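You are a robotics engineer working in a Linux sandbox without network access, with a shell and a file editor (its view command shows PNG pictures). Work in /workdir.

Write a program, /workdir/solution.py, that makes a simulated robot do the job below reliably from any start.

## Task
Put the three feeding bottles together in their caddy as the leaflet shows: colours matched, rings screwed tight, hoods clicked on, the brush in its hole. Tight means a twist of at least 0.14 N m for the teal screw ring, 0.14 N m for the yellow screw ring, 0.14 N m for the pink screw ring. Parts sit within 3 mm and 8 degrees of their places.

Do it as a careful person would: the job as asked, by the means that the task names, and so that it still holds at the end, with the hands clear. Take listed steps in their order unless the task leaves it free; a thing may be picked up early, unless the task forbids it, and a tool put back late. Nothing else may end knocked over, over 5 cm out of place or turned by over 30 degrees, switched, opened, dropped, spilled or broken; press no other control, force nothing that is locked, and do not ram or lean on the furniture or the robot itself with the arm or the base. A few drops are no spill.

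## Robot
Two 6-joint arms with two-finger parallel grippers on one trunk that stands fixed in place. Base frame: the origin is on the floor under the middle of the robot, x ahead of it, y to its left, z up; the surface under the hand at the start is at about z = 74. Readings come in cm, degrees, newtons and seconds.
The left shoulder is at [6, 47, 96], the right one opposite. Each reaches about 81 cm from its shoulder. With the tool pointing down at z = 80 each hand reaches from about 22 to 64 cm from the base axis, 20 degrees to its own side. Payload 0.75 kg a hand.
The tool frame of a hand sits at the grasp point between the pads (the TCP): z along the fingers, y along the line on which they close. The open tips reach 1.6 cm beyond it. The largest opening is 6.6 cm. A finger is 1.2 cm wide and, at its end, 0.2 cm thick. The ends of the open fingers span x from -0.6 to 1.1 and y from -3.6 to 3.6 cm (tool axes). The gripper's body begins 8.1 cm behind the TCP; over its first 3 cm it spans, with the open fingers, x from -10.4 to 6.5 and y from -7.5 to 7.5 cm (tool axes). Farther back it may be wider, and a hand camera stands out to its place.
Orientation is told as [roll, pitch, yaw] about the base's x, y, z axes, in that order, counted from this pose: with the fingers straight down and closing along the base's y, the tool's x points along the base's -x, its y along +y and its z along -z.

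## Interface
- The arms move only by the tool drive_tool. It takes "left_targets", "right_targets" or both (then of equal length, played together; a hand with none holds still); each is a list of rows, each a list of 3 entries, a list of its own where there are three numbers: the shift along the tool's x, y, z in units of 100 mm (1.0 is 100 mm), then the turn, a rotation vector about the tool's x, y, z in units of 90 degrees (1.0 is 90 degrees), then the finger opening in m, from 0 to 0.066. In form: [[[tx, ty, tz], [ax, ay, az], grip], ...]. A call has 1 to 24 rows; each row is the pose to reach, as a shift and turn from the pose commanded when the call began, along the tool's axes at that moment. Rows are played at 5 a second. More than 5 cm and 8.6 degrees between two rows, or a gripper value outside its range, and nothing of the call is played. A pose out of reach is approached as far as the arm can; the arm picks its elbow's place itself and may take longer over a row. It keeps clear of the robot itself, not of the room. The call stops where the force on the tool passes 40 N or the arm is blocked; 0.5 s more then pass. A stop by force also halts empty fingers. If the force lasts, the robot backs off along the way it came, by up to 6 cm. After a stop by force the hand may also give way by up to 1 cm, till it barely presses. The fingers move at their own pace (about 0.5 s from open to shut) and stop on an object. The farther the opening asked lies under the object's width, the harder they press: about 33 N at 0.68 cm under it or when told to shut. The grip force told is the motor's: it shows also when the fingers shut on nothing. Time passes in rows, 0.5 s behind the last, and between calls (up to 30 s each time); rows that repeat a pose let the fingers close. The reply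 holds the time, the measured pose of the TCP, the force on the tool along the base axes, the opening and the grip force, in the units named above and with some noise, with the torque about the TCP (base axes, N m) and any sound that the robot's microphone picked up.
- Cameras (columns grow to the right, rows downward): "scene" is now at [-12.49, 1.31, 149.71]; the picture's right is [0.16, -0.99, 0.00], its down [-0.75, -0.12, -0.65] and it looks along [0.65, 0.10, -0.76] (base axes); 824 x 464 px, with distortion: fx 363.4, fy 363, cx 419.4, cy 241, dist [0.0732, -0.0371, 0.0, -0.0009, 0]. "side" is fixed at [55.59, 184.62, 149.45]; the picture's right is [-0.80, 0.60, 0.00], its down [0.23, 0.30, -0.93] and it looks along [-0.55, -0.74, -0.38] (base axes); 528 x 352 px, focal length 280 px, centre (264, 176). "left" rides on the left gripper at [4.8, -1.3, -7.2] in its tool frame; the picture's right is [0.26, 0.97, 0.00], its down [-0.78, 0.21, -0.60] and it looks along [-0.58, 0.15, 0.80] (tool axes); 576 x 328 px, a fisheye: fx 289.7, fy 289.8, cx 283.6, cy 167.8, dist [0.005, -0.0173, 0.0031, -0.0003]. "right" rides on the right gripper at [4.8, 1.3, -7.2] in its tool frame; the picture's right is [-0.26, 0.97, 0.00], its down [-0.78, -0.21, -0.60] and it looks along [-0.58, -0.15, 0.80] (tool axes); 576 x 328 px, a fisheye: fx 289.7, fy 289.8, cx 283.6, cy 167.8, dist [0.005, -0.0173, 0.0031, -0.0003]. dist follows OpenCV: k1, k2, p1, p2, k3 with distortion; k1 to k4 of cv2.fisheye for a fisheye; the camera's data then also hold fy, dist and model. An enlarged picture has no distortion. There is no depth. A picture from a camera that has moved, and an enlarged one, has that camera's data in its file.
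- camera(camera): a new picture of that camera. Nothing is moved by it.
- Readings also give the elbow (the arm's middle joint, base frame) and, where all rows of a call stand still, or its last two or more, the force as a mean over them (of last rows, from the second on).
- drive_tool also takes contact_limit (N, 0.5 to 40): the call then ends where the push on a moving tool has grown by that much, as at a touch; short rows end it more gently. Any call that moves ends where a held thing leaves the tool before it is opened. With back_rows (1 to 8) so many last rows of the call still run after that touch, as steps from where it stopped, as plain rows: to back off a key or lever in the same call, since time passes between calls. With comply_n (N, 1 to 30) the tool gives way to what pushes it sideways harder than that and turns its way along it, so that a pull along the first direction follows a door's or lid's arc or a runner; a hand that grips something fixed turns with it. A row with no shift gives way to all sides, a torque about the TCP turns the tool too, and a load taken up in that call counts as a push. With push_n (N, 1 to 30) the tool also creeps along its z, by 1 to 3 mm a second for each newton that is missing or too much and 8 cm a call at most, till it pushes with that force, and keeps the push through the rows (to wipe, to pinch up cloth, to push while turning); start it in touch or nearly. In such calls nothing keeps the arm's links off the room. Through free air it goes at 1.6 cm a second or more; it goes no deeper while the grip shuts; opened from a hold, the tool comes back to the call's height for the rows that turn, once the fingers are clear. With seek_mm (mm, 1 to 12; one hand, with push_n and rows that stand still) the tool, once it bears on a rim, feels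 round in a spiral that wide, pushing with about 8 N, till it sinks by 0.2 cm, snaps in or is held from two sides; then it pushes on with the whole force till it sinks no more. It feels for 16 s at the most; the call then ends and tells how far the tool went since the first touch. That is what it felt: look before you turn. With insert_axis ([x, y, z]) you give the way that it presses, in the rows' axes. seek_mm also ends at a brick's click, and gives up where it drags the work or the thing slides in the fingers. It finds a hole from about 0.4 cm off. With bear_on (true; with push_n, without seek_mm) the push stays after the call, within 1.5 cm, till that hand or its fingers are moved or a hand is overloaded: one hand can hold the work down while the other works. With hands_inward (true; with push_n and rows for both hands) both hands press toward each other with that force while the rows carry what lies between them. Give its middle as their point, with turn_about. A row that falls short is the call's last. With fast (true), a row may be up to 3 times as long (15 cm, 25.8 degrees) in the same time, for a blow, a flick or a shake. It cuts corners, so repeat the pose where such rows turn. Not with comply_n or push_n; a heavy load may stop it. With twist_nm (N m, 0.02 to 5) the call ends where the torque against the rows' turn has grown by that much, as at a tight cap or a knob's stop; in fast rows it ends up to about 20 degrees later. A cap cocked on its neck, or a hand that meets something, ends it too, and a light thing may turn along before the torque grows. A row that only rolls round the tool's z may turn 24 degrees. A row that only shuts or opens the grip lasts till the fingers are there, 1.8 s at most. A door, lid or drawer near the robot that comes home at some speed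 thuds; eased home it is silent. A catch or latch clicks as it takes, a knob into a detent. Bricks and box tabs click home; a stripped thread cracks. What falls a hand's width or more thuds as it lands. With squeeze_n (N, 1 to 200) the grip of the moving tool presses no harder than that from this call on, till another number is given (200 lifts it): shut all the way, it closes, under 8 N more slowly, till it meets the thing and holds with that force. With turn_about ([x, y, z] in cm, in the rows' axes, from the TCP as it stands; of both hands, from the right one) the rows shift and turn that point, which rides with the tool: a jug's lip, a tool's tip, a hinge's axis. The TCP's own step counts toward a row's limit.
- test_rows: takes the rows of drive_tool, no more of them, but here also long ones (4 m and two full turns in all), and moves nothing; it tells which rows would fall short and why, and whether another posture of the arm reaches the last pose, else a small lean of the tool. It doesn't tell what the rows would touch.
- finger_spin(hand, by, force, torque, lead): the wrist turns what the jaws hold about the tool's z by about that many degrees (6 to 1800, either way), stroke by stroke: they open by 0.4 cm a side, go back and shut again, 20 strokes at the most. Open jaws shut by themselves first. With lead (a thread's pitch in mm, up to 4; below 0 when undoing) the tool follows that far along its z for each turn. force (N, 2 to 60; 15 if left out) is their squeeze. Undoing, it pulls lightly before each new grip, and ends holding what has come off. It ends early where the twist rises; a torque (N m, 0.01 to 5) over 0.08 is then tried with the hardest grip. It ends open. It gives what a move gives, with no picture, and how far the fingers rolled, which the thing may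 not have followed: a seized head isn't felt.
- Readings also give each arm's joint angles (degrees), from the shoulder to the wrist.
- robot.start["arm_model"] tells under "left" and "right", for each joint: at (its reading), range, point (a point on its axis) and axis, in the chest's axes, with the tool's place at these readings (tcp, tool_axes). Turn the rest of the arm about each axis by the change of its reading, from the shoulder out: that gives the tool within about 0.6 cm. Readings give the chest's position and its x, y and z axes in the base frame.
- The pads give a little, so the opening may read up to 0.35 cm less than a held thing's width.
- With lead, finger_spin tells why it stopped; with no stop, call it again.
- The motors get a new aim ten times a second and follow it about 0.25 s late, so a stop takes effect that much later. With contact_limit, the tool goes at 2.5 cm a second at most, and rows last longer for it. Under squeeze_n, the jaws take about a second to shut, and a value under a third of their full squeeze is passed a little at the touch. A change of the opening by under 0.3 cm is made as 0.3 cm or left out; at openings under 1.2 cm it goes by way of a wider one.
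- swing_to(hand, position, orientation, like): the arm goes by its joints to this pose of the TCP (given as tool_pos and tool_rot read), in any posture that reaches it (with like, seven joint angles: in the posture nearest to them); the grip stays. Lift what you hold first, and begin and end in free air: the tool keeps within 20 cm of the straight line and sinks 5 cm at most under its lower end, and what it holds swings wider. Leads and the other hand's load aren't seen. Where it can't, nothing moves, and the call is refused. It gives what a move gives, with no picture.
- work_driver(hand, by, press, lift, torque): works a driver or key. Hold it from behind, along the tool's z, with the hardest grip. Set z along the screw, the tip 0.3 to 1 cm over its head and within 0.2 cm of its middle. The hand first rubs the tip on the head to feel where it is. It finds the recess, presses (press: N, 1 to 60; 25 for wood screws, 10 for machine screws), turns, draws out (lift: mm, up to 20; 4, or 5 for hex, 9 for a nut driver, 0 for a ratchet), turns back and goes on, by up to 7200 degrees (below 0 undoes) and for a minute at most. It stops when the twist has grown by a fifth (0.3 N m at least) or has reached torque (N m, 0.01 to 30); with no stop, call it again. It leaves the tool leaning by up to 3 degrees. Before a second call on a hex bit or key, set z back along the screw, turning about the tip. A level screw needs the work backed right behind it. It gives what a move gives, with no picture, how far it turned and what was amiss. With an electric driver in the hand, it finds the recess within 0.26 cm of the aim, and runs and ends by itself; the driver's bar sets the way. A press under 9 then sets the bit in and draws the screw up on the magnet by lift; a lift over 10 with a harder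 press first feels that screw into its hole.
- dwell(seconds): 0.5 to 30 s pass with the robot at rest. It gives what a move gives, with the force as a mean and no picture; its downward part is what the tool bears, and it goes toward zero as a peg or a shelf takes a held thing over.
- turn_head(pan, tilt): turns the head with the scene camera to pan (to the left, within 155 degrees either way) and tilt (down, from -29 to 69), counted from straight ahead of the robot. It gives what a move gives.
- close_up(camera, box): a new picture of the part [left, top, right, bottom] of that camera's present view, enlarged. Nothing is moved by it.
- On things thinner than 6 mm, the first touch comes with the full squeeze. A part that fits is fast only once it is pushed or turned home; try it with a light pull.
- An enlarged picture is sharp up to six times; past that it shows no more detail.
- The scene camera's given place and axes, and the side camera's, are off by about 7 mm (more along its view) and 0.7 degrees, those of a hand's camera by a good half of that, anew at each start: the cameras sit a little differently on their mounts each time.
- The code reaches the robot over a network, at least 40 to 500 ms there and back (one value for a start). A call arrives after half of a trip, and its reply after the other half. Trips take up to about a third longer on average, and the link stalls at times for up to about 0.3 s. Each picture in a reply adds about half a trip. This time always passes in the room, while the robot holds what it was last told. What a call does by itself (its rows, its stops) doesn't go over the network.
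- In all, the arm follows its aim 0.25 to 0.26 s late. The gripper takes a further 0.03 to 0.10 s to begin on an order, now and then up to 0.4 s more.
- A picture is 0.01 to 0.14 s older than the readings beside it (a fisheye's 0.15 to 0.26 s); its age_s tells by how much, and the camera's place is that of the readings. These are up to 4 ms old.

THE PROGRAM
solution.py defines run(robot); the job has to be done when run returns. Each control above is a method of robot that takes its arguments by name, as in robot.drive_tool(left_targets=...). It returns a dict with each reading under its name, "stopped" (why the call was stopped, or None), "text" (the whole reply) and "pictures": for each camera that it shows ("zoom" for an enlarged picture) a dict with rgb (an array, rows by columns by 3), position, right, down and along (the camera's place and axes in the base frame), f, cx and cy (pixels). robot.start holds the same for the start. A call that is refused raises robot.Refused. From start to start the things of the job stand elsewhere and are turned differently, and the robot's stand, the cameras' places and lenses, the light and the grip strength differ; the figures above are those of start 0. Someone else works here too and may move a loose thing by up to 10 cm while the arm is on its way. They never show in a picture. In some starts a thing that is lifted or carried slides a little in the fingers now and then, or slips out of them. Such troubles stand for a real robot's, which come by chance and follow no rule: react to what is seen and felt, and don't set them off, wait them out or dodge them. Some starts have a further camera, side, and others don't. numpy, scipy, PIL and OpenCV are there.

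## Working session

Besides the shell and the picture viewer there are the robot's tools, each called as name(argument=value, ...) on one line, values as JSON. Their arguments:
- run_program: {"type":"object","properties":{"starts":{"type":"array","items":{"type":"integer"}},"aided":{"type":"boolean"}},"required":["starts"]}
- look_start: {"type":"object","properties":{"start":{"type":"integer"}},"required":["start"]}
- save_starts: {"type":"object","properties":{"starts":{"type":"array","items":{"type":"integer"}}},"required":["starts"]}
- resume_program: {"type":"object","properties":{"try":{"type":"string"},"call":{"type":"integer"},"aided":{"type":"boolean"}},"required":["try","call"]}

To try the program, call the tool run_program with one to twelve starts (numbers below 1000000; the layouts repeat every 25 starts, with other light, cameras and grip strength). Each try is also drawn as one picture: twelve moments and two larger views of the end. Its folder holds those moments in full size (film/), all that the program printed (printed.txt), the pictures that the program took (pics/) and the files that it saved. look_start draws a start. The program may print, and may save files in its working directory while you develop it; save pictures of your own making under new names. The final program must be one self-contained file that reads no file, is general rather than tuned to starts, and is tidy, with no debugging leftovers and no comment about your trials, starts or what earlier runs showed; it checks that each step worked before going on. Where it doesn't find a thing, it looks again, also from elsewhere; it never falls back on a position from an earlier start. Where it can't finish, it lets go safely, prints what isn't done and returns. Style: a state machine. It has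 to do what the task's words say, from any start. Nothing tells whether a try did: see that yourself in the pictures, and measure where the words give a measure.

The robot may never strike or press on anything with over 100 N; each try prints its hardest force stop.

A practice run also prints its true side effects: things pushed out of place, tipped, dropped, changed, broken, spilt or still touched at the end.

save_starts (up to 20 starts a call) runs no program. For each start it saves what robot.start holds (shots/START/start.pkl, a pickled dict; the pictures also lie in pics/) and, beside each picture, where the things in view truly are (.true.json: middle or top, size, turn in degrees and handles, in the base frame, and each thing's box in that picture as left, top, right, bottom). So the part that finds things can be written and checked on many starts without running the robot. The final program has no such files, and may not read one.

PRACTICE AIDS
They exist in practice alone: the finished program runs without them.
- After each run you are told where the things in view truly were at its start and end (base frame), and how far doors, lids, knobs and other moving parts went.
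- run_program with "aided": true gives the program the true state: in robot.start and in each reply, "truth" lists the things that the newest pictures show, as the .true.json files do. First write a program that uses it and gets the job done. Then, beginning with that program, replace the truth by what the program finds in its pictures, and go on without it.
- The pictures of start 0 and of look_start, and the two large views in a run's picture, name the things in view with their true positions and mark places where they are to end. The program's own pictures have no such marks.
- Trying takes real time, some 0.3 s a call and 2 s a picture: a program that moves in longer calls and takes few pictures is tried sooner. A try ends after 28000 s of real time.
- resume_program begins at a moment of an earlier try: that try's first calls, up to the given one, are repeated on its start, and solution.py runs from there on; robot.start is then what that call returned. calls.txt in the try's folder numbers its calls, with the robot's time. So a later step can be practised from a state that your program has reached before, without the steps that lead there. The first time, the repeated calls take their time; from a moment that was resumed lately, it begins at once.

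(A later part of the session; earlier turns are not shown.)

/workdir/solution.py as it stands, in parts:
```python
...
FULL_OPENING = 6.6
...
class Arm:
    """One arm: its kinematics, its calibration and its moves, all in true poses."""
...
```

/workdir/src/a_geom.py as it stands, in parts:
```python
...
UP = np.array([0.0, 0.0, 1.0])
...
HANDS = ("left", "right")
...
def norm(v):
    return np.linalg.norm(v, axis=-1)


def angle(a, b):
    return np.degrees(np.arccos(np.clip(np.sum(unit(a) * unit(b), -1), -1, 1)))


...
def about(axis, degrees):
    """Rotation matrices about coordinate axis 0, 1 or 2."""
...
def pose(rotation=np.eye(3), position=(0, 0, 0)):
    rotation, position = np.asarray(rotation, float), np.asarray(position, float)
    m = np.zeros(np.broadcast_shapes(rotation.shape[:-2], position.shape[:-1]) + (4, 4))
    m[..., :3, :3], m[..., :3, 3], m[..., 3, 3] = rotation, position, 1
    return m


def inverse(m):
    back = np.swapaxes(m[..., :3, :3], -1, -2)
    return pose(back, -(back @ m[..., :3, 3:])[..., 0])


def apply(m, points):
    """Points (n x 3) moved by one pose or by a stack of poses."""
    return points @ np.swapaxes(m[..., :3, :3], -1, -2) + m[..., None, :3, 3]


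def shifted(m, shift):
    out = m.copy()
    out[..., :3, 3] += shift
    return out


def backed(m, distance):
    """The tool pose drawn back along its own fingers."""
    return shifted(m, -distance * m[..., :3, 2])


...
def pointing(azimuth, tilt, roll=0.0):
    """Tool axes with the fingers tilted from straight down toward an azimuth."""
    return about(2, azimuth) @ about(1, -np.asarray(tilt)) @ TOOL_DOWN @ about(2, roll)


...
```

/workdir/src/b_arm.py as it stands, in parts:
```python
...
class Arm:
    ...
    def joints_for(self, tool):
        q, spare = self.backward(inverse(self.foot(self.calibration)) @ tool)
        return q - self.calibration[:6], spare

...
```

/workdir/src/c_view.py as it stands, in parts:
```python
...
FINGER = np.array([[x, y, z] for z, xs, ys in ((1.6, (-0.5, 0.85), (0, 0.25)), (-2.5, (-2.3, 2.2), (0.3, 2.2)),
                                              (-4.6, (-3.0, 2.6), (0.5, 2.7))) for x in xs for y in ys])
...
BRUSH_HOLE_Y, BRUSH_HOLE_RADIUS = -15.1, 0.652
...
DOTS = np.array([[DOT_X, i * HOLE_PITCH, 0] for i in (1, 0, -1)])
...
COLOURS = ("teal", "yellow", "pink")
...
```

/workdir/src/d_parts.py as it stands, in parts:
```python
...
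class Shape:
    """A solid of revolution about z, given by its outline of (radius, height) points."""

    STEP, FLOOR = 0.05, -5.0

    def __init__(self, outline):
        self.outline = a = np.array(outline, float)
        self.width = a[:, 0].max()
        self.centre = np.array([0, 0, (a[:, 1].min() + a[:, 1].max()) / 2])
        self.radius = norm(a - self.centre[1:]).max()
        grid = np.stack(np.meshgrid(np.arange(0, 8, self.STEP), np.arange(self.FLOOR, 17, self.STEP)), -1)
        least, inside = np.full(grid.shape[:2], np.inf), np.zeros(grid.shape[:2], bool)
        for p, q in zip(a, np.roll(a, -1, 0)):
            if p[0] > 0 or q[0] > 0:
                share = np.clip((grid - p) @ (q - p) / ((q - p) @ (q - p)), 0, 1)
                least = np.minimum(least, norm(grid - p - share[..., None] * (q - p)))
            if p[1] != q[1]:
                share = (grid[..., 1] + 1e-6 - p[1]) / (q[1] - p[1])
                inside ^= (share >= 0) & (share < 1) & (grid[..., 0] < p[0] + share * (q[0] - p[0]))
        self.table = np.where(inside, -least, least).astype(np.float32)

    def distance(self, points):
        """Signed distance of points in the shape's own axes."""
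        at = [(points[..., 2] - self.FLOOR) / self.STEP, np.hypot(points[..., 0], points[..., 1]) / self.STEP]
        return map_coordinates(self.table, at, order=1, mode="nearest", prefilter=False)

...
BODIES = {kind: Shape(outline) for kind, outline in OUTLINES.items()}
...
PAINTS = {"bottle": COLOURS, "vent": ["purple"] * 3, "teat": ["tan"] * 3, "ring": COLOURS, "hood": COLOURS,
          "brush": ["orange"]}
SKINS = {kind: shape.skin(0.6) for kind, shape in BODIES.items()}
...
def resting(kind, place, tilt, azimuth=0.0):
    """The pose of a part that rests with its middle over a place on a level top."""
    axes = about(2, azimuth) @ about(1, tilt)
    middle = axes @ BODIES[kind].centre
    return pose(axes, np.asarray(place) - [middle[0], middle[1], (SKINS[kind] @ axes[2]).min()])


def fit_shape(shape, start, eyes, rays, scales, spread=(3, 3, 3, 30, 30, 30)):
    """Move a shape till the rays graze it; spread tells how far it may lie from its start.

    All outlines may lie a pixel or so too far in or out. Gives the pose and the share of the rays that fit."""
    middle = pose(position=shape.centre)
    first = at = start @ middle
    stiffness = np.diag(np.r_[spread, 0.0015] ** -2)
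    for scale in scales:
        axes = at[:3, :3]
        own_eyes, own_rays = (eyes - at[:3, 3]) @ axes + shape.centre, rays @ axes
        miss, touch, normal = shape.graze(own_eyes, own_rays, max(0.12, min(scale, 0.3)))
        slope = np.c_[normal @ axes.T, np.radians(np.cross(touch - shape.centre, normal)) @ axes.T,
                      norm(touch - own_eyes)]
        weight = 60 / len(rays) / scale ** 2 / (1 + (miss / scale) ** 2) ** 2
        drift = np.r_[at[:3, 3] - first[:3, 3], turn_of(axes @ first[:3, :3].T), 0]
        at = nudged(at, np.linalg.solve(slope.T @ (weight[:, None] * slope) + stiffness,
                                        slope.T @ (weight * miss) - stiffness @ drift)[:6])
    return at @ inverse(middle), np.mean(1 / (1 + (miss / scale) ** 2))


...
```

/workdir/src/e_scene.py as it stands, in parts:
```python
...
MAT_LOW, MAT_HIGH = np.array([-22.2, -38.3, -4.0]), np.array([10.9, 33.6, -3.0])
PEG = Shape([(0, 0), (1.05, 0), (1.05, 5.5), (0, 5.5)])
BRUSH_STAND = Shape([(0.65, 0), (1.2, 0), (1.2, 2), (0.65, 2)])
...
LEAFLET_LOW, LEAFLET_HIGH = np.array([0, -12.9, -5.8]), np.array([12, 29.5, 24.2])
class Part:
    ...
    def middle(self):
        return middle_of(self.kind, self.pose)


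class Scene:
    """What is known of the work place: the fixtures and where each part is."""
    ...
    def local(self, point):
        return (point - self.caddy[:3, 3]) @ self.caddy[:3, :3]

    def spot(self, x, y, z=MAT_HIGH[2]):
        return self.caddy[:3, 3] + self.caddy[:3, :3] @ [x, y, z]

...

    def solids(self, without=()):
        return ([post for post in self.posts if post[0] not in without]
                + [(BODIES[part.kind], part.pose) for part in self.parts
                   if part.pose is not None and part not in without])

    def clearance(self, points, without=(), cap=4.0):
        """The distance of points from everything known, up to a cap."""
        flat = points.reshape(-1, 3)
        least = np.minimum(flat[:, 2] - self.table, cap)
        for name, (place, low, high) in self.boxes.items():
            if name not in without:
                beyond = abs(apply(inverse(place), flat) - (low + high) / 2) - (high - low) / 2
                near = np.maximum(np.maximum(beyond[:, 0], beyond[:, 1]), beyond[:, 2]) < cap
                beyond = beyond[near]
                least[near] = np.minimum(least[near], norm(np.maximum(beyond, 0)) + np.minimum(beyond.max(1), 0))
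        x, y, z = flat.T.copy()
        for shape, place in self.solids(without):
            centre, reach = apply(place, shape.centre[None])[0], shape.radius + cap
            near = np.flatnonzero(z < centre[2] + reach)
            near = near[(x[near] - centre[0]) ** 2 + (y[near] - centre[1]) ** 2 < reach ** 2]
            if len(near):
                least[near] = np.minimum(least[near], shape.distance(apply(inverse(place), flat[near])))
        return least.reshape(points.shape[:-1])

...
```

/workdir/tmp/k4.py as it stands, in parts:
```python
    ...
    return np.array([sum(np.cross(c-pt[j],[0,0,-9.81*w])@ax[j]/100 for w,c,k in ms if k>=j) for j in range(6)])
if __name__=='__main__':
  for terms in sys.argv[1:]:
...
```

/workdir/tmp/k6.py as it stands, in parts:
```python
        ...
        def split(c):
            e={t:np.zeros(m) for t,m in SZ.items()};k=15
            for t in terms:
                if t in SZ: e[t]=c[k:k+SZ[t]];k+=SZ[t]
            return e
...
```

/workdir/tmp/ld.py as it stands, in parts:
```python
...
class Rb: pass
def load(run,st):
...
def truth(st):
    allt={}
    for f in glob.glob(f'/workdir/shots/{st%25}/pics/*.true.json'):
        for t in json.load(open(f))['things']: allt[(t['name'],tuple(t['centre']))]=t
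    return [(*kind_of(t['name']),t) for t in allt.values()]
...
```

```bash
cd /workdir; sed -i 's/np.r_\[spread, 0.0015\]/np.r_[spread, 0.001]/' src/d_parts.py; python3 - <<'E'
p='src/e_scene.py';s=open(p).read()
s=s.replace('''        least = np.minimum(flat[:, 2] - self.table, cap)
''','''        least = np.minimum(flat[:, 2] - self.table, cap) if "table" not in without else np.full(len(flat), cap)
''')
s=s.replace('''    def solids(self, without=()):
        return ([post for post in self.posts if post[0] not in without]
''','''    def height(self, points):
        """The distance of points from the table and the mat."""
        return self.clearance(points, ["caddy", "leaflet", PEG, BRUSH_STAND, *self.parts])

    def solids(self, without=()):
        return ([post for post in self.posts if post[0] not in without]
''')
open(p,'w').write(s)
E
cat > src/f_plan.py <<'E'


# ---------------------------------------------------------------- planning

def hand_balls(arm, opening):
    """Balls (x, y, z, radius) in tool axes that fill the hand; those of its body include a margin."""
    levels = FINGER.reshape(3, 4, 3)[::-1]
    balls = []
    for z in (1.47, 1.0, 0.35, -0.6, -1.9, -3.6):
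        (back, inner), (front, outer) = [[np.interp(z, levels[:, 0, 2], levels[:, corner, axis]) for axis in (0, 1)]
                                         for corner in (0, 3)]
        radius = (outer - inner) / 2
        balls += [[x, side * (opening / 2 + inner + radius), z, radius]
                  for x in np.linspace(back + radius, front - radius, 3) for side in (1, -1)]
    balls += [[x, side * (opening / 2 + 1.6), -6.3, 1.8] for x in (-1.6, 0.6) for side in (1, -1)]
    balls += [[x, y, -9.2, 2.0] for x in (-2.3, 1.3) for y in np.linspace(-6.3, 6.3, 7)]
    balls += [[5.1, -1.3 * arm.side, -7.5, 2.3], [3.8, -1.3 * arm.side, -10, 2.3]]
    balls += [[x, 0, -11.4, 3.4] for x in (-9.7, -7, -4)] + [[0, 0, z, 4.2] for z in (-13, -16.5, -20)]
    return np.array(balls)


class Hold:
    """A way to hold a part. The fingers close across its axis; slant is their angle from that axis.

    Their tips reach past the axis by depth and stay above the part's height low (from below: under high)."""

    def __init__(self, slant, roll, low, high, depth, width, cost, seats):
        axes = pointing(0, slant, roll)
        reach = depth * math.cos(math.radians(slant)) + 0.65 * math.sin(math.radians(slant)) * np.sign(90.1 - slant)
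        self.height = (low if slant <= 90 else high) + reach
        self.tool = pose(axes, self.height * UP - axes @ [0.2, 0, 1.6 - depth])
        self.slant, self.roll, self.width, self.cost, self.seats = slant, roll, width, cost, seats
        self.opening = min(width + 1.8, FULL_OPENING)


def holds_on(low, high, depth, width, slants, best, cost=0.0, seats=(0, 180)):
    return [Hold(slant, roll, low, high, depth, width, cost + abs(slant - best) / 25 + roll / 180,
                 roll in seats and slant < 80) for slant in slants for roll in (0, 180)]


HOLDS = {
    "bottle": holds_on(4.9, 8.0, 1.5, 5.4, (25, 35, 45, 55, 65, 75, 90, 105, 120, 135), 40, seats=[0]),
    "vent": (holds_on(6.62, 0, 0.7, 2.1, (0, 15, 25, 35, 45, 55, 65), 30)
             + holds_on(2.4, 4.0, 0.6, 0.8, (70, 80, 90, 100, 110, 120, 135), 90, 1.0, ())),
    "teat": (holds_on(0.45, 0, 0.9, 2.96, (0, 15, 25, 35, 45, 55, 65), 25)
             + holds_on(2.6, 3.9, 0.6, 1.15, (50, 70, 90, 110), 60, 2.0)),
    "ring": holds_on(0.35, 2.0, 0.9, 5.16, (0, 15, 25, 35, 45, 55, 65, 115, 135, 150), 25),
    "hood": holds_on(0.6, 3.0, 1.0, 5.1, (0, 15, 25, 35, 45, 55, 65, 115, 135, 150), 25),
    "brush": holds_on(4.0, 6.0, 1.2, 1.2, (35, 45, 55, 65, 75, 90, 110, 130), 45),
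}
AROUND = pose(about(2, np.arange(0, 360, 15)))
STANDOFF = 7.0


class Planner:
    """Chooses holds, places to set a part down on its way, and paths."""

    def __init__(self, scene, arms):
        self.scene, self.arms = scene, arms

    def grasp_cost(self, arm, hold, tools, part, place, rise):
        """How awkward it is to take or leave a part at a place from these tool poses; infinite if it cannot be."""
        ease = np.min([arm.ease(t) for t in (tools, backed(tools, STANDOFF), shifted(tools, rise * UP))], 0)
        cost = np.where(ease > 0, 0.5 * np.maximum(2 - ease, 0), np.inf)
        able = np.flatnonzero((ease > 0) & (tools[:, 2, 2] < -0.2))
        cost[tools[:, 2, 2] >= -0.2] = np.inf
        if len(able):
            tools, balls = tools[able], hand_balls(arm, hold.opening)
            points = apply(np.stack([backed(tools, d) for d in (0, 1.5, 3.5, 6)]), balls[:, :3])
            room = (self.scene.clearance(points, [part, "table", "mat"], 5.5) - balls[:, 3]).min((0, 2))
            own = (BODIES[part.kind].distance(apply(inverse(place), points)) - balls[:, 3]).min((0, 2))
            ground = (self.scene.height(points[0]) - balls[:, 3]).min(1)
            q = arm.joints_for(tools)[0]
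            cost[able] += np.where((room > 0.1) & (ground > -0.05) & (own > -0.1),
                                   6 * np.maximum(1 - room, 0) ** 2 + 5 * np.maximum(0.25 - ground, 0)
                                   + abs(q[:, 3]) / 80 + 2 * abs(tools[:, 2, 1]), np.inf)
        return cost

    def grasps(self, part, place, rise=3.0, seating=False):
        """For each arm and hold, the least cost of a grasp at a place and its tool pose."""
        holds = HOLDS[part.kind]
        costs = np.full((len(self.arms), len(holds)), np.inf)
        tools = np.zeros(costs.shape + (4, 4))
        for (i, arm), (j, hold) in itertools.product(enumerate(self.arms), enumerate(holds)):
            if hold.seats or not seating:
                around = place @ AROUND @ hold.tool
                cost = self.grasp_cost(arm, hold, around, part, place, rise) + hold.cost / 2
                costs[i, j], tools[i, j] = cost.min(), around[cost.argmin()]
        return costs, tools

    def free_places(self, part, count=5):
        """Poses in which a part can be set down with room round it."""
        scene = self.scene
        spots = np.array([scene.spot(x, y) for x in np.arange(-17, 7, 2.0) for y in np.arange(-32, 29, 2.0)])
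        room = scene.clearance(spots + UP, [part, "table", "mat"], 8.0)
        merit = room - 0.04 * norm((spots - [40, 0, 0])[:, :2])
        places = []
        for _ in range(count):
            best = np.argmax(merit)
            merit[norm(spots - spots[best]) < 9] = -np.inf
            for tilt in RELAY_RESTS[part.kind]:
                for azimuth in range(0, 360, 30) if tilt else [0]:
                    place = resting(part.kind, spots[best], tilt, azimuth)
                    skin = apply(place, SKINS[part.kind])
                    if (scene.clearance(skin, [part, "table", "mat"]).min() > 1.0
                            and scene.local(skin)[:, 0].min() > MAT_LOW[0]):
                        places.append(place)
        return places

    def first_move(self, part, seat, rise, shunned):
        """The first move of the cheapest way to a seat: (arm, hold, place to put the part), or None.

        shunned adds a cost to each arm's holds."""
        start = self.grasps(part, part.pose)[0] + shunned
        places, costs = [seat], [self.grasps(part, seat, rise, True)[0]]
        if (start + costs[0]).min() > RELAY_COST + 2:
            places += self.free_places(part)
            costs += [self.grasps(part, place)[0] for place in places[1:]]
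        costs = np.array(costs)
        steps = (costs[:, None] + costs[None]).min((2, 3)) + RELAY_COST
        onward = np.r_[0, np.full(len(places) - 1, np.inf)]
        for _ in range(3):
            onward = np.minimum(onward, (steps + onward).min(1))
        total = start + costs + onward[:, None, None]
        k, i, j = np.unravel_index(total.argmin(), total.shape)
        self.total = total.min()
        return (self.arms[i], HOLDS[part.kind][j], places[k]) if np.isfinite(total.min()) else None


RELAY_RESTS = {"bottle": (0, 90), "vent": (75,), "teat": (0,), "ring": (0,), "hood": (0,), "brush": (88,)}
RELAY_COST = 6.0
E
cd tmp; cat > t11.py <<'E'
from ld import *
import time
def scene_of(st):
    r=Rb();r.start=pickle.load(open(f'/workdir/shots/{st}/start.pkl','rb'))
    arms=[Arm(r,h) for h in HANDS];T=truth(st)
    b=[t for k,c,t in T if k=='brush'][0]['centre']
    sc=Scene(pose(np.eye(3),[b[0]+15,b[1]+14.8,78]))
    sc.boxes['leaflet']=(pose(about(1,30),sc.spot(18,-6,.9)),LEAFLET_LOW,LEAFLET_HIGH)
    for k,c,t in T:
        p=[p for p in sc.parts if p.kind==k and p.paint==c and p.pose is None][0]
        az=t['yaw']+(90 if t['tilt']==90 else 0)
        if 0<t['tilt']<40:
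            l=sc.local(np.array(t['centre']));d=np.r_[l[:2]-MAT_LOW[:2],MAT_HIGH[:2]-l[:2]];az=(180,270,0,90)[int(abs(d).argmin())]
        ax=about(2,az)@about(1,t['tilt']);p.pose=pose(ax,t['centre']-ax@BODIES[k].centre)
    return sc,arms
H=dict(bottle=0,vent=4.6,teat=11.1,ring=9.3,hood=11.2,brush=0);RISE=dict(bottle=4.5,vent=7.5,teat=2.5,ring=6.5,hood=5,brush=4.5)
if __name__=='__main__':
  for st in map(int,sys.argv[1:]):
    sc,arms=scene_of(st);pl=Planner(sc,arms);t0=time.time();out=[]
    for kind in PAINTS:
        todo=[p for p in sc.parts if p.kind==kind];slots=[0,1,2]
        for p in todo:
            i=COLOURS.index(p.paint) if p.paint in COLOURS else slots[int(np.argmin([abs(DOTS[s,1]-sc.local(p.middle)[1]) for s in slots]))]
            if p.paint not in COLOURS: slots.remove(i)
            seat=pose(np.eye(3),sc.spot(0,DOTS[i,1] if kind!='brush' else BRUSH_HOLE_Y,-2.8+H[kind]));s=f'{p.paint[0]}{kind[0].upper()}:'
            for n in range(4):
                m=pl.first_move(p,seat,RISE[kind],0)
                if m is None: s+='FAIL';break
                a,h,P=m;s+=f'{a.name[0]}{h.slant}{"r" if h.roll else ""}'+(f'({pl.total:.0f})' if n==0 else '')
                p.pose=P
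                if P is seat: break
                s+='>'
            p.pose=seat;out.append(s)
    print(st,sc.caddy[:2,3].round(),f'{time.time()-t0:.0f}s',' '.join(out),flush=True)
E
export OMP_NUM_THREADS=1 OPENBLAS_NUM_THREADS=1; python3 t11.py 0 1 2 3 4 5 & python3 t11.py 6 7 8 9 10 11; wait
```

```text
6 [54.  2.] 18s tB:FAIL yB:FAIL pB:FAIL pV:FAIL pV:FAIL pV:FAIL tT:FAIL tT:FAIL tT:FAIL tR:FAIL yR:FAIL pR:FAIL tH:FAIL yH:FAIL pH:FAIL oB:FAIL
0 [48.  2.] 19s tB:FAIL yB:FAIL pB:FAIL pV:FAIL pV:FAIL pV:FAIL tT:FAIL tT:FAIL tT:FAIL tR:FAIL yR:FAIL pR:FAIL tH:FAIL yH:FAIL pH:FAIL oB:FAIL
1 [58.  7.] 17s tB:FAIL yB:FAIL pB:FAIL pV:FAIL pV:FAIL pV:FAIL tT:FAIL tT:FAIL tT:FAIL tR:FAIL yR:FAIL pR:FAIL tH:FAIL yH:FAIL pH:FAIL oB:FAIL
7 [54.  2.] 20s tB:FAIL yB:FAIL pB:FAIL pV:FAIL pV:FAIL pV:FAIL tT:FAIL tT:FAIL tT:FAIL tR:FAIL yR:FAIL pR:FAIL tH:FAIL yH:FAIL pH:FAIL oB:FAIL
2 [54. -8.] 20s tB:FAIL yB:FAIL pB:FAIL pV:FAIL pV:FAIL pV:FAIL tT:FAIL tT:FAIL tT:FAIL tR:FAIL yR:FAIL pR:FAIL tH:FAIL yH:FAIL pH:FAIL oB:FAIL
8 [54.  2.] 20s tB:FAIL yB:FAIL pB:FAIL pV:FAIL pV:FAIL pV:FAIL tT:FAIL tT:FAIL tT:FAIL tR:FAIL yR:FAIL pR:FAIL tH:FAIL yH:FAIL pH:FAIL oB:FAIL
3 [58.  7.] 19s tB:FAIL yB:FAIL pB:FAIL pV:FAIL pV:FAIL pV:FAIL tT:FAIL tT:FAIL tT:FAIL tR:FAIL yR:FAIL pR:FAIL tH:FAIL yH:FAIL pH:FAIL oB:FAIL
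9 [54.  2.] 21s tB:FAIL yB:FAIL pB:FAIL pV:FAIL pV:FAIL pV:FAIL tT:FAIL tT:FAIL tT:FAIL tR:FAIL yR:FAIL pR:FAIL tH:FAIL yH:FAIL pH:FAIL oB:FAIL
4 [54.  7.] 29s tB:FAIL yB:FAIL pB:FAIL pV:FAIL pV:FAIL pV:FAIL tT:FAIL tT:FAIL tT:FAIL tR:FAIL yR:FAIL pR:FAIL tH:FAIL yH:FAIL pH:FAIL oB:FAIL
10 [54.  2.] 26s tB:FAIL yB:FAIL pB:FAIL pV:FAIL pV:FAIL pV:FAIL tT:FAIL tT:FAIL tT:FAIL tR:FAIL yR:FAIL pR:FAIL tH:FAIL yH:FAIL pH:FAIL oB:FAIL
11 [58.  2.] 21s tB:FAIL yB:FAIL pB:FAIL pV:FAIL pV:FAIL pV:FAIL tT:FAIL tT:FAIL tT:FAIL tR:FAIL yR:FAIL pR:FAIL tH:FAIL yH:FAIL pH:FAIL oB:FAIL
5 [54. -3.] 29s tB:FAIL yB:FAIL pB:FAIL pV:FAIL pV:FAIL pV:FAIL tT:FAIL tT:FAIL tT:FAIL tR:FAIL yR:FAIL pR:FAIL tH:FAIL yH:FAIL pH:FAIL oB:FAIL
```

```bash
cd /workdir; sed -i 's/def clearance(self, points, without=(), cap=4.0)/def clearance(self, points, without=(), cap=6.0)/' src/e_scene.py; sed -i 's/\[part, "table", "mat"\], 5.5)/[part, "table", "mat"])/' src/f_plan.py; sed -i 's/STEP, FLOOR = 0.05, -5.0/STEP, FLOOR = 0.05, -8.0/; s/np.arange(0, 8, self.STEP), np.arange(self.FLOOR, 17, self.STEP)/np.arange(0, 11, self.STEP), np.arange(self.FLOOR, 20, self.STEP)/' src/d_parts.py; cd tmp;export OMP_NUM_THREADS=1 OPENBLAS_NUM_THREADS=1; python3 t11.py $(seq 0 12) > o1 & python3 t11.py $(seq 13 24) >o2; wait; cat o1 o2
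```

```text
0 [48.  2.] 12s tB:l25(1) yB:l25(1) pB:l25(7)>r35 pV:l80(11)>l35 pV:l25(2) pV:FAIL tT:r25(1) tT:l25(1) tT:r25(1) tR:r45(6) yR:r25(1) pR:r25(0) tH:r45(1) yH:r25(0) pH:r25(0) oB:r45(1)
1 [58.  7.] 6s tB:l35(1) yB:l25(2) pB:FAIL pV:l35(3) pV:l45(3) pV:l100(12)>l45 tT:r35(2) tT:l50r(6) tT:l25(1) tR:r45(8)>l25 yR:l35(1) pR:r35(2) tH:r25(6)>l25 yH:r55(8) pH:r45(2) oB:r35(1)
2 [54. -8.] 12s tB:l35(0) yB:l45r(9)>r35 pB:l35(7)>r25 pV:r90(11)>r35 pV:l35(2) pV:FAIL tT:r35(1) tT:r25(1) tT:r25(1) tR:r35(1) yR:r25(0) pR:r25(0) tH:r35(2) yH:r25(0) pH:r25(0) oB:r45(1)
3 [58.  7.] 4s tB:l35(0) yB:l75(8) pB:l25(8)>r35 pV:l45(4) pV:l25(2) pV:l35(3) tT:l25(1) tT:l25(1) tT:r35(2) tR:FAIL yR:r25(7)>l25 pR:r45(1) tH:r25(6)>l25 yH:r55(7) pH:r45(2) oB:r35(1)
4 [54.  7.] 13s tB:l25(1) yB:FAIL pB:l35(7)>r35 pV:l25(2) pV:l80(10)>l35 pV:FAIL tT:r25(1) tT:l25(1) tT:r45(2) tR:r35(7)>l25 yR:l45(2) pR:l35(1) tH:r25(6)>l25 yH:r45(2) pH:r45(1) oB:r35(1)
5 [54. -3.] 4s tB:l35(1) yB:l120(16)>r65 pB:r35(0) pV:l65(5) pV:l45(3) pV:l65(6) tT:r25(1) tT:r25(1) tT:r45(2) tR:r45(5) yR:r25(0) pR:r25(0) tH:r45(1) yH:r25(0) pH:r25(0) oB:r45(1)
6 [54.  2.] 10s tB:l35(1) yB:l25(1) pB:l25(7)>r25 pV:l35(3) pV:l45(3) pV:FAIL tT:l25(1) tT:l25(1) tT:r25(1) tR:r25(6)>l25 yR:r35(1) pR:r25(0) tH:r55r(5) yH:r35(1) pH:r25(0) oB:r45(1)
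7 [54.  2.] 9s tB:l35(1) yB:l25(1) pB:l45r(9)>r35 pV:l65(5) pV:l35(3) pV:l80(12)>r35 tT:r25(1) tT:l25(1) tT:r50(4) tR:r25(6)>l25 yR:r35(1) pR:r25(0) tH:r55(5) yH:r35(1) pH:r25(0) oB:r45(1)
8 [54.  2.] 7s tB:l35(1) yB:FAIL pB:l35(7)>r35 pV:l35(4) pV:l35(3) pV:l45(4) tT:l15(1) tT:r15(2) tT:l25(1) tR:r25(6)>l25 yR:l25(1) pR:r25(0) tH:r55(3) yH:r35(1) pH:r35(1) oB:r45(1)
9 [54.  2.] 3s tB:l35(1) yB:l25(1) pB:l45(8)>r35 pV:l35(3) pV:l35(4) pV:l45(4) tT:l25(1) tT:l25(1) tT:r25(1) tR:FAIL yR:r35(1) pR:r25(0) tH:r55(3) yH:r35(1) pH:r25(0) oB:r45(1)
10 [54.  2.] 15s tB:l35(1) yB:l45(2) pB:l35(7)>r35 pV:l90(12)>r35 pV:l25(2) pV:FAIL tT:r15(2) tT:r35(1) tT:l25(1) tR:r35(7)>l25 yR:r35(1) pR:r25(0) tH:r55(4) yH:r35(1) pH:r25(0) oB:r45(1)
11 [58.  2.] 12s tB:l55(3) yB:l35(8)>r45 pB:l35(7)>r35 pV:l35(2) pV:l45(3) pV:FAIL tT:l25(1) tT:r25(2) tT:l35(2) tR:r35(7)>l25 yR:r45(6) pR:r35(1) tH:r25(6)>l25 yH:r45(2) pH:r35(1) oB:r35(1)
12 [54.  2.] 12s tB:l25(1) yB:l25(1) pB:r35(0) pV:l25(2) pV:l80(10)>l35 pV:FAIL tT:l25(1) tT:l25(1) tT:l45(2) tR:r25(6)>l25 yR:r35(1) pR:r25(0) tH:r55(4) yH:r35(1) pH:r25(0) oB:r45(1)
13 [58. -8.] 14s tB:l45(1) yB:l35(7)>r35 pB:l35(7)>r35 pV:l45(3) pV:r45(4) pV:l55(11)>r35 tT:r50(4) tT:r25(1) tT:r25(1) tR:r45(3) yR:r25(1) pR:r25(0) tH:r45(1) yH:r25(1) pH:FAIL oB:r45(1)
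14 [54. 12.] 6s tB:l25(1) yB:FAIL pB:l25(1) pV:l65(4) pV:l25(2) pV:l45(4) tT:l25(1) tT:l25(1) tT:l25(1) tR:r25(7)>l25 yR:l45r(4) pR:r45(1) tH:r25(7)>l25 yH:r25(7)>l25 pH:r45(2) oB:r35(1)
15 [54.  2.] 2s tB:l35(1) yB:l25(1) pB:r35(0) pV:l65r(7) pV:l35(2) pV:l45(4) tT:l25(1) tT:r25(1) tT:l25(1) tR:FAIL yR:l25(1) pR:r25(0) tH:r55(3) yH:r35(1) pH:r25(0) oB:r45(1)
16 [54.  2.] 2s tB:l55(2) yB:l55(3) pB:r35(0) pV:l35(4) pV:l35(2) pV:l65(5) tT:l25(1) tT:r25(1) tT:l25(1) tR:r25(6)>l25 yR:l25(1) pR:r25(0) tH:r55(3) yH:r35(1) pH:r25(0) oB:r45(1)
17 [54.  7.] 7s tB:l25(1) yB:l25(1) pB:l25(7)>r35 pV:l25(2) pV:l90(10)>l35 pV:l55(6) tT:l25(1) tT:r25(1) tT:l25(1) tR:r15(7)>l25 yR:l25(0) pR:r35(1) tH:r25(6)>l25 yH:r45(2) pH:r35(1) oB:r35(1)
18 [54. -8.] 7s tB:l35(0) yB:l35(7)>r35 pB:r25(1) pV:r35(3) pV:l55(4) pV:FAIL tT:l35(2) tT:r25(1) tT:r25(1) tR:r35(1) yR:r25(0) pR:r25(0) tH:r35(1) yH:r25(0) pH:r25(0) oB:r45(1)
19 [54. 12.] 3s tB:l25(1) yB:l35(1) pB:l25(1) pV:l65(5) pV:l25(2) pV:l35(2) tT:l25(1) tT:l25r(2) tT:l25(1) tR:r45(9)>l25 yR:r25(7)>l25 pR:r45(6) tH:r25(6)>l25 yH:r25(7)>l25 pH:FAIL oB:r35(1)
20 [54.  2.] 7s tB:l25(1) yB:FAIL pB:r35(1) pV:l25(2) pV:l45(4) pV:FAIL tT:l25(1) tT:l25(1) tT:r25(1) tR:FAIL yR:r35(1) pR:r25(0) tH:r55r(5) yH:l35(1) pH:r25(0) oB:r45(1)
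21 [54.  7.] 6s tB:l25(1) yB:l65(2) pB:l25(8)>r25 pV:l25(2) pV:l45(4) pV:l35(2) tT:l25(1) tT:l25(1) tT:l35(1) tR:FAIL yR:r45(6) pR:r25(1) tH:r25(6)>l25 yH:r45(2) pH:r45(1) oB:r35(1)
22 [54. -3.] 13s tB:l35(1) yB:FAIL pB:l35(7)>r25 pV:l25(2) pV:l65(5) pV:FAIL tT:l25(1) tT:l35(2) tT:l25(7)>r25 tR:r55(3) yR:r25(0) pR:r25(0) tH:r45(1) yH:r25(0) pH:r25(0) oB:r45(1)
23 [58. 12.] 3s tB:l35(1) yB:l35(1) pB:l45(3) pV:l55(5) pV:l35(2) pV:l45(4) tT:l25(1) tT:l25(1) tT:l35(2) tR:r45(9)>l25 yR:r25(7)>l25 pR:r45(5) tH:r25(7)>l25 yH:r25(7)>l25 pH:r45(2) oB:r35(1)
24 [54.  2.] 10s tB:l35(1) yB:FAIL pB:l35(7)>r35 pV:l25(2) pV:r35(3) pV:l35(2) tT:l25(1) tT:r25(1) tT:l25(1) tR:r25(6)>l25 yR:r15(9)>l25 pR:r25(0) tH:r55(5) yH:r35(1) pH:r25(0) oB:r45(1)
```

```bash
cd /workdir; python3 - <<'E'
p='src/f_plan.py';s=open(p).read()
s=s.replace('''"bottle": holds_on(4.9, 8.0, 1.5, 5.4, (25, 35, 45, 55, 65, 75, 90, 105, 120, 135), 40, seats=[0]),''',
'''"bottle": (holds_on(4.9, 8.0, 1.5, 5.4, (25, 35, 45, 55, 65, 75, 90, 105, 120, 135), 40, seats=[0])
               + holds_on(2.5, 5.0, 1.2, 5.4, (45, 60, 75, 90, 105, 120, 130, 140), 90, 0.5, ())),''')
s=s.replace('''    def first_move(self, part, seat, rise, shunned):
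        """The first move of the cheapest way to a seat: (arm, hold, place to put the part), or None.

        shunned adds a cost to each arm's holds."""
        start = self.grasps(part, part.pose)[0] + shunned
        places, costs = [seat], [self.grasps(part, seat, rise, True)[0]]
        if (start + costs[0]).min() > RELAY_COST + 2:
''','''    def walled_in(self, part, seats):
        """Whether the bottles, once they stand at their seats, would be in the way of taking a part."""
        now = self.grasps(part, part.pose)[0].min(1)
        posts = self.scene.posts
        self.scene.posts = posts + [(WHOLE_BOTTLE, seat) for seat in seats]
        later = self.grasps(part, part.pose)[0].min(1)
        self.scene.posts = posts
        return later.min() > now.min() + 3

    def first_move(self, part, seat, rise, shunned, aside=False):
        """The first move of the cheapest way to a seat: (arm, hold, place to put the part), or None.

        shunned adds a cost to each arm's holds. With aside, that move only sets the part down in the open."""
        start = self.grasps(part, part.pose)[0] + shunned
        places, costs = [seat], [self.grasps(part, seat, rise, True)[0]]
        if aside or (start + costs[0]).min() > RELAY_COST + 2:
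''')
s=s.replace('''        total = start + costs + onward[:, None, None]
''','''        total = start + costs + onward[:, None, None]
        total[0] += np.inf if aside else 0
''')
s=s.replace('''for x in np.arange(-17, 7, 2.0) for y in np.arange(-32, 29, 2.0)])''','''for x in np.arange(-17, 2, 2.0) for y in np.arange(-32, 29, 2.0)])''')
s=s.replace('''STANDOFF = 7.0
''','''STANDOFF = 7.0
WHOLE_BOTTLE = Shape([(0, 0), (2.7, 0), (2.7, 14), (1.7, 15.4), (0, 15.4)])
''')
open(p,'w').write(s)
p='tmp/t11.py';s=open(p).read()
s=s[:s.index("if __name__")]+'''def seat_of(sc,kind,i): return pose(np.eye(3),sc.spot(0,DOTS[i,1] if kind!='brush' else BRUSH_HOLE_Y,-2.8+H[kind]))
if __name__=='__main__':
  for st in map(int,sys.argv[1:]):
    sc,arms=scene_of(st);pl=Planner(sc,arms);t0=time.time();out=[]
    holes=[seat_of(sc,'bottle',i) for i in range(3)]
    nm=lambda a,h:f'{a.name[0]}{h.slant}{"r" if h.roll else ""}'
    for p in sc.parts:
        if p.kind!='bottle' and sc.local(p.middle)[0]>0 and pl.walled_in(p,holes):
            m=pl.first_move(p,seat_of(sc,p.kind,COLOURS.index(p.paint) if p.paint in COLOURS else 1),RISE[p.kind],0,True)
            out.append(f'[{p.paint[0]}{p.kind[0].upper()}:'+(nm(*m[:2])+f'({pl.total:.0f})]' if m else 'FAIL]'))
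            if m: p.pose=m[2]
    for kind in PAINTS:
        todo=[p for p in sc.parts if p.kind==kind];slots=[0,1,2]
        todo.sort(key=lambda p:-pl.walled_in(p,holes).astype(int) if kind=='bottle' else 0)
        again=set()
        while todo:
            p=todo.pop(0)
            i=COLOURS.index(p.paint) if p.paint in COLOURS else slots[int(np.argmin([abs(DOTS[s,1]-sc.local(p.middle)[1]) for s in slots]))]
            seat=seat_of(sc,kind,i);s=f'{p.paint[0]}{kind[0].upper()}:'
            for n in range(4):
                m=pl.first_move(p,seat,RISE[kind],0)
                if m is None: s+='FAIL';break
                a,h,P=m;s+=nm(a,h)+(f'({pl.total:.0f})' if n==0 else '')
                p.pose=P
                if P is seat: break
                s+='>'
            if m is None and p not in again: again.add(p);todo.append(p);continue
            if p.paint not in COLOURS: slots.remove(i)
            p.pose=seat;out.append(s)
    print(st,sc.caddy[:2,3].round(),f'{time.time()-t0:.0f}s',' '.join(out),flush=True)
'''
open(p,'w').write(s)
E
cd tmp;export OMP_NUM_THREADS=1 OPENBLAS_NUM_THREADS=1; python3 t11.py $(seq 0 12) > o1 & python3 t11.py $(seq 13 24) >o2; wait; cat o1 o2 | sed -E 's/ [a-z][A-Z]:[lr][0-9]+r?\([0-3]\)//g'
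```

```text
0 [48.  2.] 22s pB:l25(7)>r35 pV:l80(11)>l35 pV:FAIL tR:r45(6)
1 [58.  7.] 17s pB:FAIL pV:l100(12)>l45 tT:l50r(6) tR:r45(8)>l25 tH:r25(6)>l25 yH:r55(8)
2 [54. -8.] 25s yB:l45r(9)>r35 pB:l35(7)>r25 pV:r90(11)>r35 pV:FAIL
3 [58.  7.] 10s yB:l75(8) pB:l25(8)>r35 pV:l45(4) yR:r25(7)>l25 tR:FAIL tH:r25(6)>l25 yH:r55(7)
4 [54.  7.] 28s yB:FAIL pV:l80(10)>l35 pV:FAIL tR:r35(7)>l25 tH:r25(6)>l25
5 [54. -3.] 7s yB:l120(13)>r65 pV:l65(5) pV:l65(6) tR:r45(5)
6 [54.  2.] 11s [pV:l65r(15)] pB:l35(8)>r25 tR:r25(6)>l25 tH:r55r(5)
7 [54.  2.] 12s pB:l90(8)>r45 pV:l65(5) pV:l80(12)>r35 tT:r50(4) tR:r25(6)>l25 tH:r55(5)
8 [54.  2.] 12s yB:FAIL pV:l35(4) pV:l45(4) tR:r25(6)>l25
9 [54.  2.] 8s pB:l45(8)>r35 pV:l35(4) pV:l45(4) tR:FAIL
10 [54.  2.] 23s pB:l35(7)>r35 pV:l90(12)>r35 pV:FAIL tR:r35(7)>l25 tH:r55(4)
11 [58.  2.] 16s yB:l35(8)>r45 pB:l35(7)>r35 pV:FAIL tR:r35(7)>l25 yR:r45(6) tH:r25(6)>l25
12 [54.  2.] 16s pV:l80(10)>l35 pV:FAIL tR:r25(6)>l25 tH:r55(4)
13 [58. -8.] 16s [pH:r25(7)] yB:l35(7)>r35 pB:l35(7)>r35 pV:r45(4) pV:l55(11)>r35 tT:r50(4)
14 [54. 12.] 8s yB:l120(12)>l55 pV:l65(4) pV:l45(4) tR:r25(7)>l25 yR:l45r(4) tH:r25(7)>l25 yH:r25(7)>l25
15 [54.  2.] 4s pV:l65r(7) pV:l45(4) tR:FAIL
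16 [54.  2.] 3s pV:l35(4) pV:l65(5) tR:r25(6)>l25
17 [54.  7.] 13s pB:l25(7)>r35 pV:l90(10)>l35 pV:l55(6) tR:r15(7)>l25 tH:r25(6)>l25
18 [54. -8.] 15s yB:l35(7)>r35 pV:l55(4) pV:FAIL
19 [54. 12.] 5s pV:l65(5) tR:r45(9)>l25 yR:r25(7)>l25 pR:r45(6) tH:r25(6)>l25 yH:r25(7)>l25 pH:FAIL
20 [54.  2.] 20s yB:FAIL pV:l45(4) pV:FAIL tR:r45r(12)>l25 tH:r55r(5)
21 [54.  7.] 13s [tR:r35(12)] pB:l65(24)>l140r>r45 pV:l45(4) yR:r45(6) tH:r25(6)>l25
22 [54. -3.] 20s yB:l120(12)>r65 pB:l35(7)>r25 pV:l65(5) pV:FAIL tT:l25(7)>r25
23 [58. 12.] 5s pV:l55(5) pV:l45(4) tR:r45(9)>l25 yR:r25(7)>l25 pR:r45(5) tH:r25(7)>l25 yH:r25(7)>l25
24 [54.  2.] 10s pB:l35(7)>r35 tR:r25(6)>l25 yR:r15(9)>l25 tH:r55(5)
```

```bash
cd /workdir/tmp; cat > t12.py <<'E'
from t11 import *
for a in sys.argv[1:]:
    st,kind,i=a.split(',');sc,arms=scene_of(int(st));p=sorted([p for p in sc.parts if p.kind==kind],key=lambda p:-p.middle[0])[int(i)]
    print(a,p,sc.local(p.middle),p.pose[:3,2]);rows=[]
    for arm in arms:
        for h in HOLDS[kind]:
            T=p.pose@AROUND@h.tool;e=np.min([arm.ease(t) for t in (T,backed(T,7),shifted(T,3*UP))],0)
            for t,ee in zip(T[(e>0)&(T[:,2,2]<-.2)],e[(e>0)&(T[:,2,2]<-.2)]):
                B=hand_balls(arm,h.opening);pts=apply(np.stack([backed(t,d) for d in (0,1.5,3.5,6)]),B[:,:3])
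                r=(sc.clearance(pts,[p,'table','mat'])-B[:,3]).min(0);o=(BODIES[kind].distance(apply(inverse(p.pose),pts))-B[:,3]).min(0);g=sc.height(pts[0])-B[:,3]
                rows.append((min(r.min()-.1,o.min()+.1,g.min()+.05),arm.name,h.slant,h.roll,round(h.width,1),int(angle(t[:3,2],-UP)),'room',r.min().round(2),B[r.argmin()].round(1),'own',o.min().round(2),'gr',g.min().round(2),B[g.argmin()].round(1)))
    for r in sorted(rows,key=lambda r:-r[0])[:4]: print('   ',*r[1:])
E
python3 t12.py 0,vent,0 2,vent,0 4,vent,0 10,vent,0 11,vent,0 12,vent,0 18,vent,0 20,vent,0 22,vent,0 4,bottle,0 8,bottle,0 20,bottle,0 1,bottle,2 3,ring,0 9,ring,0 15,ring,0 19,hood,1
```

```text
0,vent,0 purple vent [11.1  7.1 -2.3] [0.63 0.77 0.1 ]
    left 100 0 0.8 33 room 0.39 [ 1.4  2.7 -3.6  1. ] own 0.94 gr -0.61 [0.2 1.5 1.5 0.2]
    left 70 180 0.8 32 room 0.16 [-2.3 -6.3 -9.2  2. ] own 0.71 gr -0.62 [ 0.2 -1.5  1.5  0.2]
    left 100 180 0.8 33 room 0.01 [-1.6 -2.9 -6.3  1.8] own 0.94 gr -0.63 [ 0.2 -1.5  1.5  0.2]
    left 110 0 0.8 39 room -0.29 [ 1.4  2.7 -3.6  1. ] own 0.93 gr -0.63 [0.8 1.6 1.  0.2]
2,vent,0 purple vent [ 7.9 -2.  -1.7] [-0.97 -0.07  0.24]
    right 55 180 2.1 21 room -0.89 [0.9 2.4 0.4 0.4] own 0.11 gr 1.34 [0.7 2.1 1.5 0.2]
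    right 55 0 2.1 21 room -0.96 [-0.7  2.4  0.4  0.4] own 0.16 gr 1.32 [-0.4  2.1  1.5  0.2]
    right 65 180 2.1 17 room -0.99 [ 0.9 -2.4  0.4  0.4] own 0.1 gr 0.89 [ 0.7 -2.1  1.5  0.2]
    right 45 180 2.1 31 room -1.03 [0.9 2.4 0.4 0.4] own 0.12 gr 1.31 [0.7 2.1 1.5 0.2]
4,vent,0 purple vent [ 9.3  6.8 -1.7] [-0.85  0.47  0.24]
    left 65 180 2.1 17 room 0.03 [ 0.9 -2.4  0.4  0.4] own 0.1 gr 0.89 [0.7 2.1 1.5 0.2]
    left 55 180 2.1 24 room -0.13 [ 0.9 -2.4  0.4  0.4] own 0.11 gr 0.84 [0.7 2.1 1.5 0.2]
    left 45 180 2.1 33 room -0.21 [ 0.9 -2.4  0.4  0.4] own 0.12 gr 0.8 [0.7 2.1 1.5 0.2]
    left 65 180 2.1 10 room -0.24 [ 0.9 -2.4  0.4  0.4] own 0.1 gr 1.39 [0.7 2.1 1.5 0.2]
10,vent,0 purple vent [ 8.5 -2.9 -1.7] [0.79 0.56 0.24]
11,vent,0 purple vent [ 9.6 12.8 -1.7] [ 0.88 -0.41  0.24]
    left 120 0 0.8 46 room -1.06 [ 1.4 -2.7 -3.6  1. ] own 0.91 gr -0.06 [ 0.7 -1.5  1.5  0.2]
    left 120 0 0.8 46 room -1.27 [ 1.4  2.7 -3.6  1. ] own 0.91 gr -0.06 [0.7 1.5 1.5 0.2]
    left 135 0 0.8 64 room -2.09 [ 0.6  2.9 -6.3  1.8] own 0.91 gr -0.68 [ 5.1 -1.3 -7.5  2.3]
    left 120 180 0.8 46 room -2.5 [ -9.7   0.  -11.4   3.4] own 0.92 gr -0.4 [ -9.7   0.  -11.4   3.4]
12,vent,0 purple vent [11.   2.5 -2.2] [-0.13 -0.9   0.41]
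18,vent,0 purple vent [ 8.7 13.5 -1.9] [0.22 0.95 0.21]
    left 70 0 0.8 43 room -0.55 [ 1.3  6.3 -9.2  2. ] own 0.49 gr -0.54 [-0.4  1.5  1.5  0.2]
    left 65 180 2.1 31 room -1.4 [ 1.4 -3.4 -3.6  1. ] own 0.1 gr 0.12 [ 0.7 -2.1  1.5  0.2]
    left 70 180 0.8 43 room -1.78 [ 5.1 -1.3 -7.5  2.3] own 0.71 gr -0.53 [ 0.7 -1.5  1.5  0.2]
    left 55 180 2.1 35 room -1.8 [-0.1 -3.4 -3.6  1. ] own 0.11 gr 0.07 [ 0.7 -2.1  1.5  0.2]
20,vent,0 purple vent [ 9.2 -3.9 -1.7] [-0.96 -0.17  0.24]
    right 45 180 2.1 33 room -0.51 [ 1.2 -3.  -1.9  0.8] own 0.12 gr 0.8 [ 0.7 -2.1  1.5  0.2]
    right 45 0 2.1 33 room -0.72 [-1.2  3.  -1.9  0.8] own 0.16 gr 0.77 [-0.4  2.1  1.5  0.2]
    right 35 180 2.1 42 room -0.92 [ 1.2 -3.  -1.9  0.8] own 0.13 gr 0.78 [ 0.7 -2.1  1.5  0.2]
    right 35 0 2.1 41 room -0.93 [-0.9 -2.7 -0.6  0.6] own 0.16 gr 1.24 [-0.4  2.1  1.5  0.2]
22,vent,0 purple vent [ 8.1 -2.4 -1.7] [ 0.97 -0.07  0.24]
    right 100 0 0.8 38 room -0.32 [ 1.4 -2.7 -3.6  1. ] own 0.94 gr -0.26 [ 0.7 -1.5  1.5  0.2]
    right 110 0 0.8 37 room -0.53 [ 1.4 -2.7 -3.6  1. ] own 0.93 gr -0.03 [ 0.7 -1.5  1.5  0.2]
    right 110 180 0.8 37 room -0.89 [-1.6  2.7 -3.6  1. ] own 0.93 gr -0.06 [-0.4  1.5  1.5  0.2]
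    right 100 180 0.8 38 room -0.91 [-1.6  2.7 -3.6  1. ] own 0.94 gr -0.28 [-0.4  1.5  1.5  0.2]
4,bottle,0 yellow bottle [17.93 23.47 -1.4 ] [ 1.   -0.09  0.  ]
    left 140 180 5.4 62 room -2.08 [0.7 3.5 1.5 0.2] own 0.61 gr -1.82 [-2.3 -6.3 -9.2  2. ]
    left 140 0 5.4 62 room -2.1 [-0.4 -3.5  1.5  0.2] own 0.61 gr -0.81 [ 1.2  4.4 -1.9  0.8]
    left 140 180 5.4 56 room -2.42 [0.7 3.5 1.5 0.2] own 0.61 gr -1.8 [ -9.7   0.  -11.4   3.4]
    left 140 0 5.4 56 room -2.44 [-0.4 -3.5  1.5  0.2] own 0.61 gr -0.24 [0.7 3.5 1.5 0.2]
8,bottle,0 yellow bottle [15.11 23.8  -1.4 ] [1. 0. 0.]
    left 140 0 5.4 49 room -1.13 [-0.4 -3.5  1.5  0.2] own 0.61 gr 0.62 [ 5.1 -1.3 -7.5  2.3]
    left 130 180 5.4 40 room -1.22 [0.7 3.5 1.5 0.2] own 0.61 gr 0.88 [ -9.7   0.  -11.4   3.4]
    left 130 0 5.4 40 room -1.24 [-0.4 -3.5  1.5  0.2] own 0.61 gr 1.28 [0.7 3.5 1.5 0.2]
    left 120 180 5.4 29 room -1.32 [0.7 3.5 1.5 0.2] own 0.61 gr 1.22 [-0.4  3.5  1.5  0.2]
20,bottle,0 yellow bottle [22.48 27.08 -1.4 ] [-1.    0.07  0.  ]
    left 55 180 5.4 37 room -0.41 [ 1.  -4.  -0.6  0.6] own 0.61 gr 0.17 [0.7 3.5 1.5 0.2]
    left 45 0 5.4 45 room -0.72 [ 1.   4.  -0.6  0.6] own 0.61 gr -0.67 [ -9.7   0.  -11.4   3.4]
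    left 45 180 5.4 45 room -0.73 [-0.9 -4.  -0.6  0.6] own 0.61 gr 1.1 [0.7 3.5 1.5 0.2]
    left 55 0 5.4 34 room -0.75 [ 1.2  4.4 -1.9  0.8] own 0.61 gr 0.98 [-0.4  3.5  1.5  0.2]
1,bottle,2 pink bottle [-13.1   38.6   -1.69] [0. 0. 1.]
    left 55 180 5.4 54 room 1.8 [  0.    0.  -13.    4.2] own 0.61 gr 1.38 [ -9.7   0.  -11.4   3.4]
    left 55 180 5.4 54 room 1.8 [  0.    0.  -13.    4.2] own 0.61 gr 1.38 [ -9.7   0.  -11.4   3.4]
    left 55 180 5.4 54 room 1.8 [  0.    0.  -13.    4.2] own 0.61 gr 1.38 [ -9.7   0.  -11.4   3.4]
    left 55 180 5.4 54 room 1.8 [  0.    0.  -13.    4.2] own 0.61 gr 1.38 [ -9.7   0.  -11.4   3.4]
3,ring,0 teal ring [ 10.1 -17.   -1.7] [0. 0. 1.]
9,ring,0 teal ring [ 9.2 -8.7 -1.7] [0. 0. 1.]
    right 35 180 5.2 34 room -0.72 [-1.2 -4.4 -1.9  0.8] own 0.73 gr 0.28 [-0.4 -3.5  1.5  0.2]
    right 45 180 5.2 45 room -0.96 [-1.2 -4.4 -1.9  0.8] own 0.73 gr -0.45 [ -9.7   0.  -11.4   3.4]
    right 45 180 5.2 45 room -1.36 [ -7.    0.  -11.4   3.4] own 0.73 gr -0.45 [ -9.7   0.  -11.4   3.4]
    right 45 0 5.2 45 room -1.57 [ 5.1  1.3 -7.5  2.3] own 0.73 gr 0.32 [0.7 3.5 1.5 0.2]
15,ring,0 teal ring [ 9.2 -7.2 -1.7] [0. 0. 1.]
    right 45 0 5.2 45 room -1.57 [ 5.1  1.3 -7.5  2.3] own 0.73 gr 0.32 [0.7 3.5 1.5 0.2]
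    right 45 0 5.2 45 room -1.57 [ 5.1  1.3 -7.5  2.3] own 0.73 gr 0.32 [0.7 3.5 1.5 0.2]
    right 55 180 5.2 54 room -1.8 [ -7.    0.  -11.4   3.4] own 0.74 gr -3.22 [ -9.7   0.  -11.4   3.4]
    right 55 0 5.2 54 room -3.26 [ 5.1  1.3 -7.5  2.3] own 0.74 gr -0.26 [ 5.1  1.3 -7.5  2.3]
19,hood,1 pink hood [  9.5 -18.   -0.9] [0. 0. 1.]
    right 45 0 5.1 45 room -0.13 [ 1.4  4.7 -3.6  1. ] own 0.76 gr 0.62 [0.7 3.5 1.5 0.2]
    right 45 0 5.1 44 room -0.24 [ 1.2  4.4 -1.9  0.8] own 0.76 gr 0.62 [0.7 3.5 1.5 0.2]
    right 55 0 5.1 54 room -0.36 [ 1.2  4.4 -1.9  0.8] own 0.76 gr 0.04 [ 5.1  1.3 -7.5  2.3]
    right 45 180 5.1 45 room -0.59 [-1.6 -4.7 -3.6  1. ] own 0.76 gr -0.15 [ -9.7   0.  -11.4   3.4]
```

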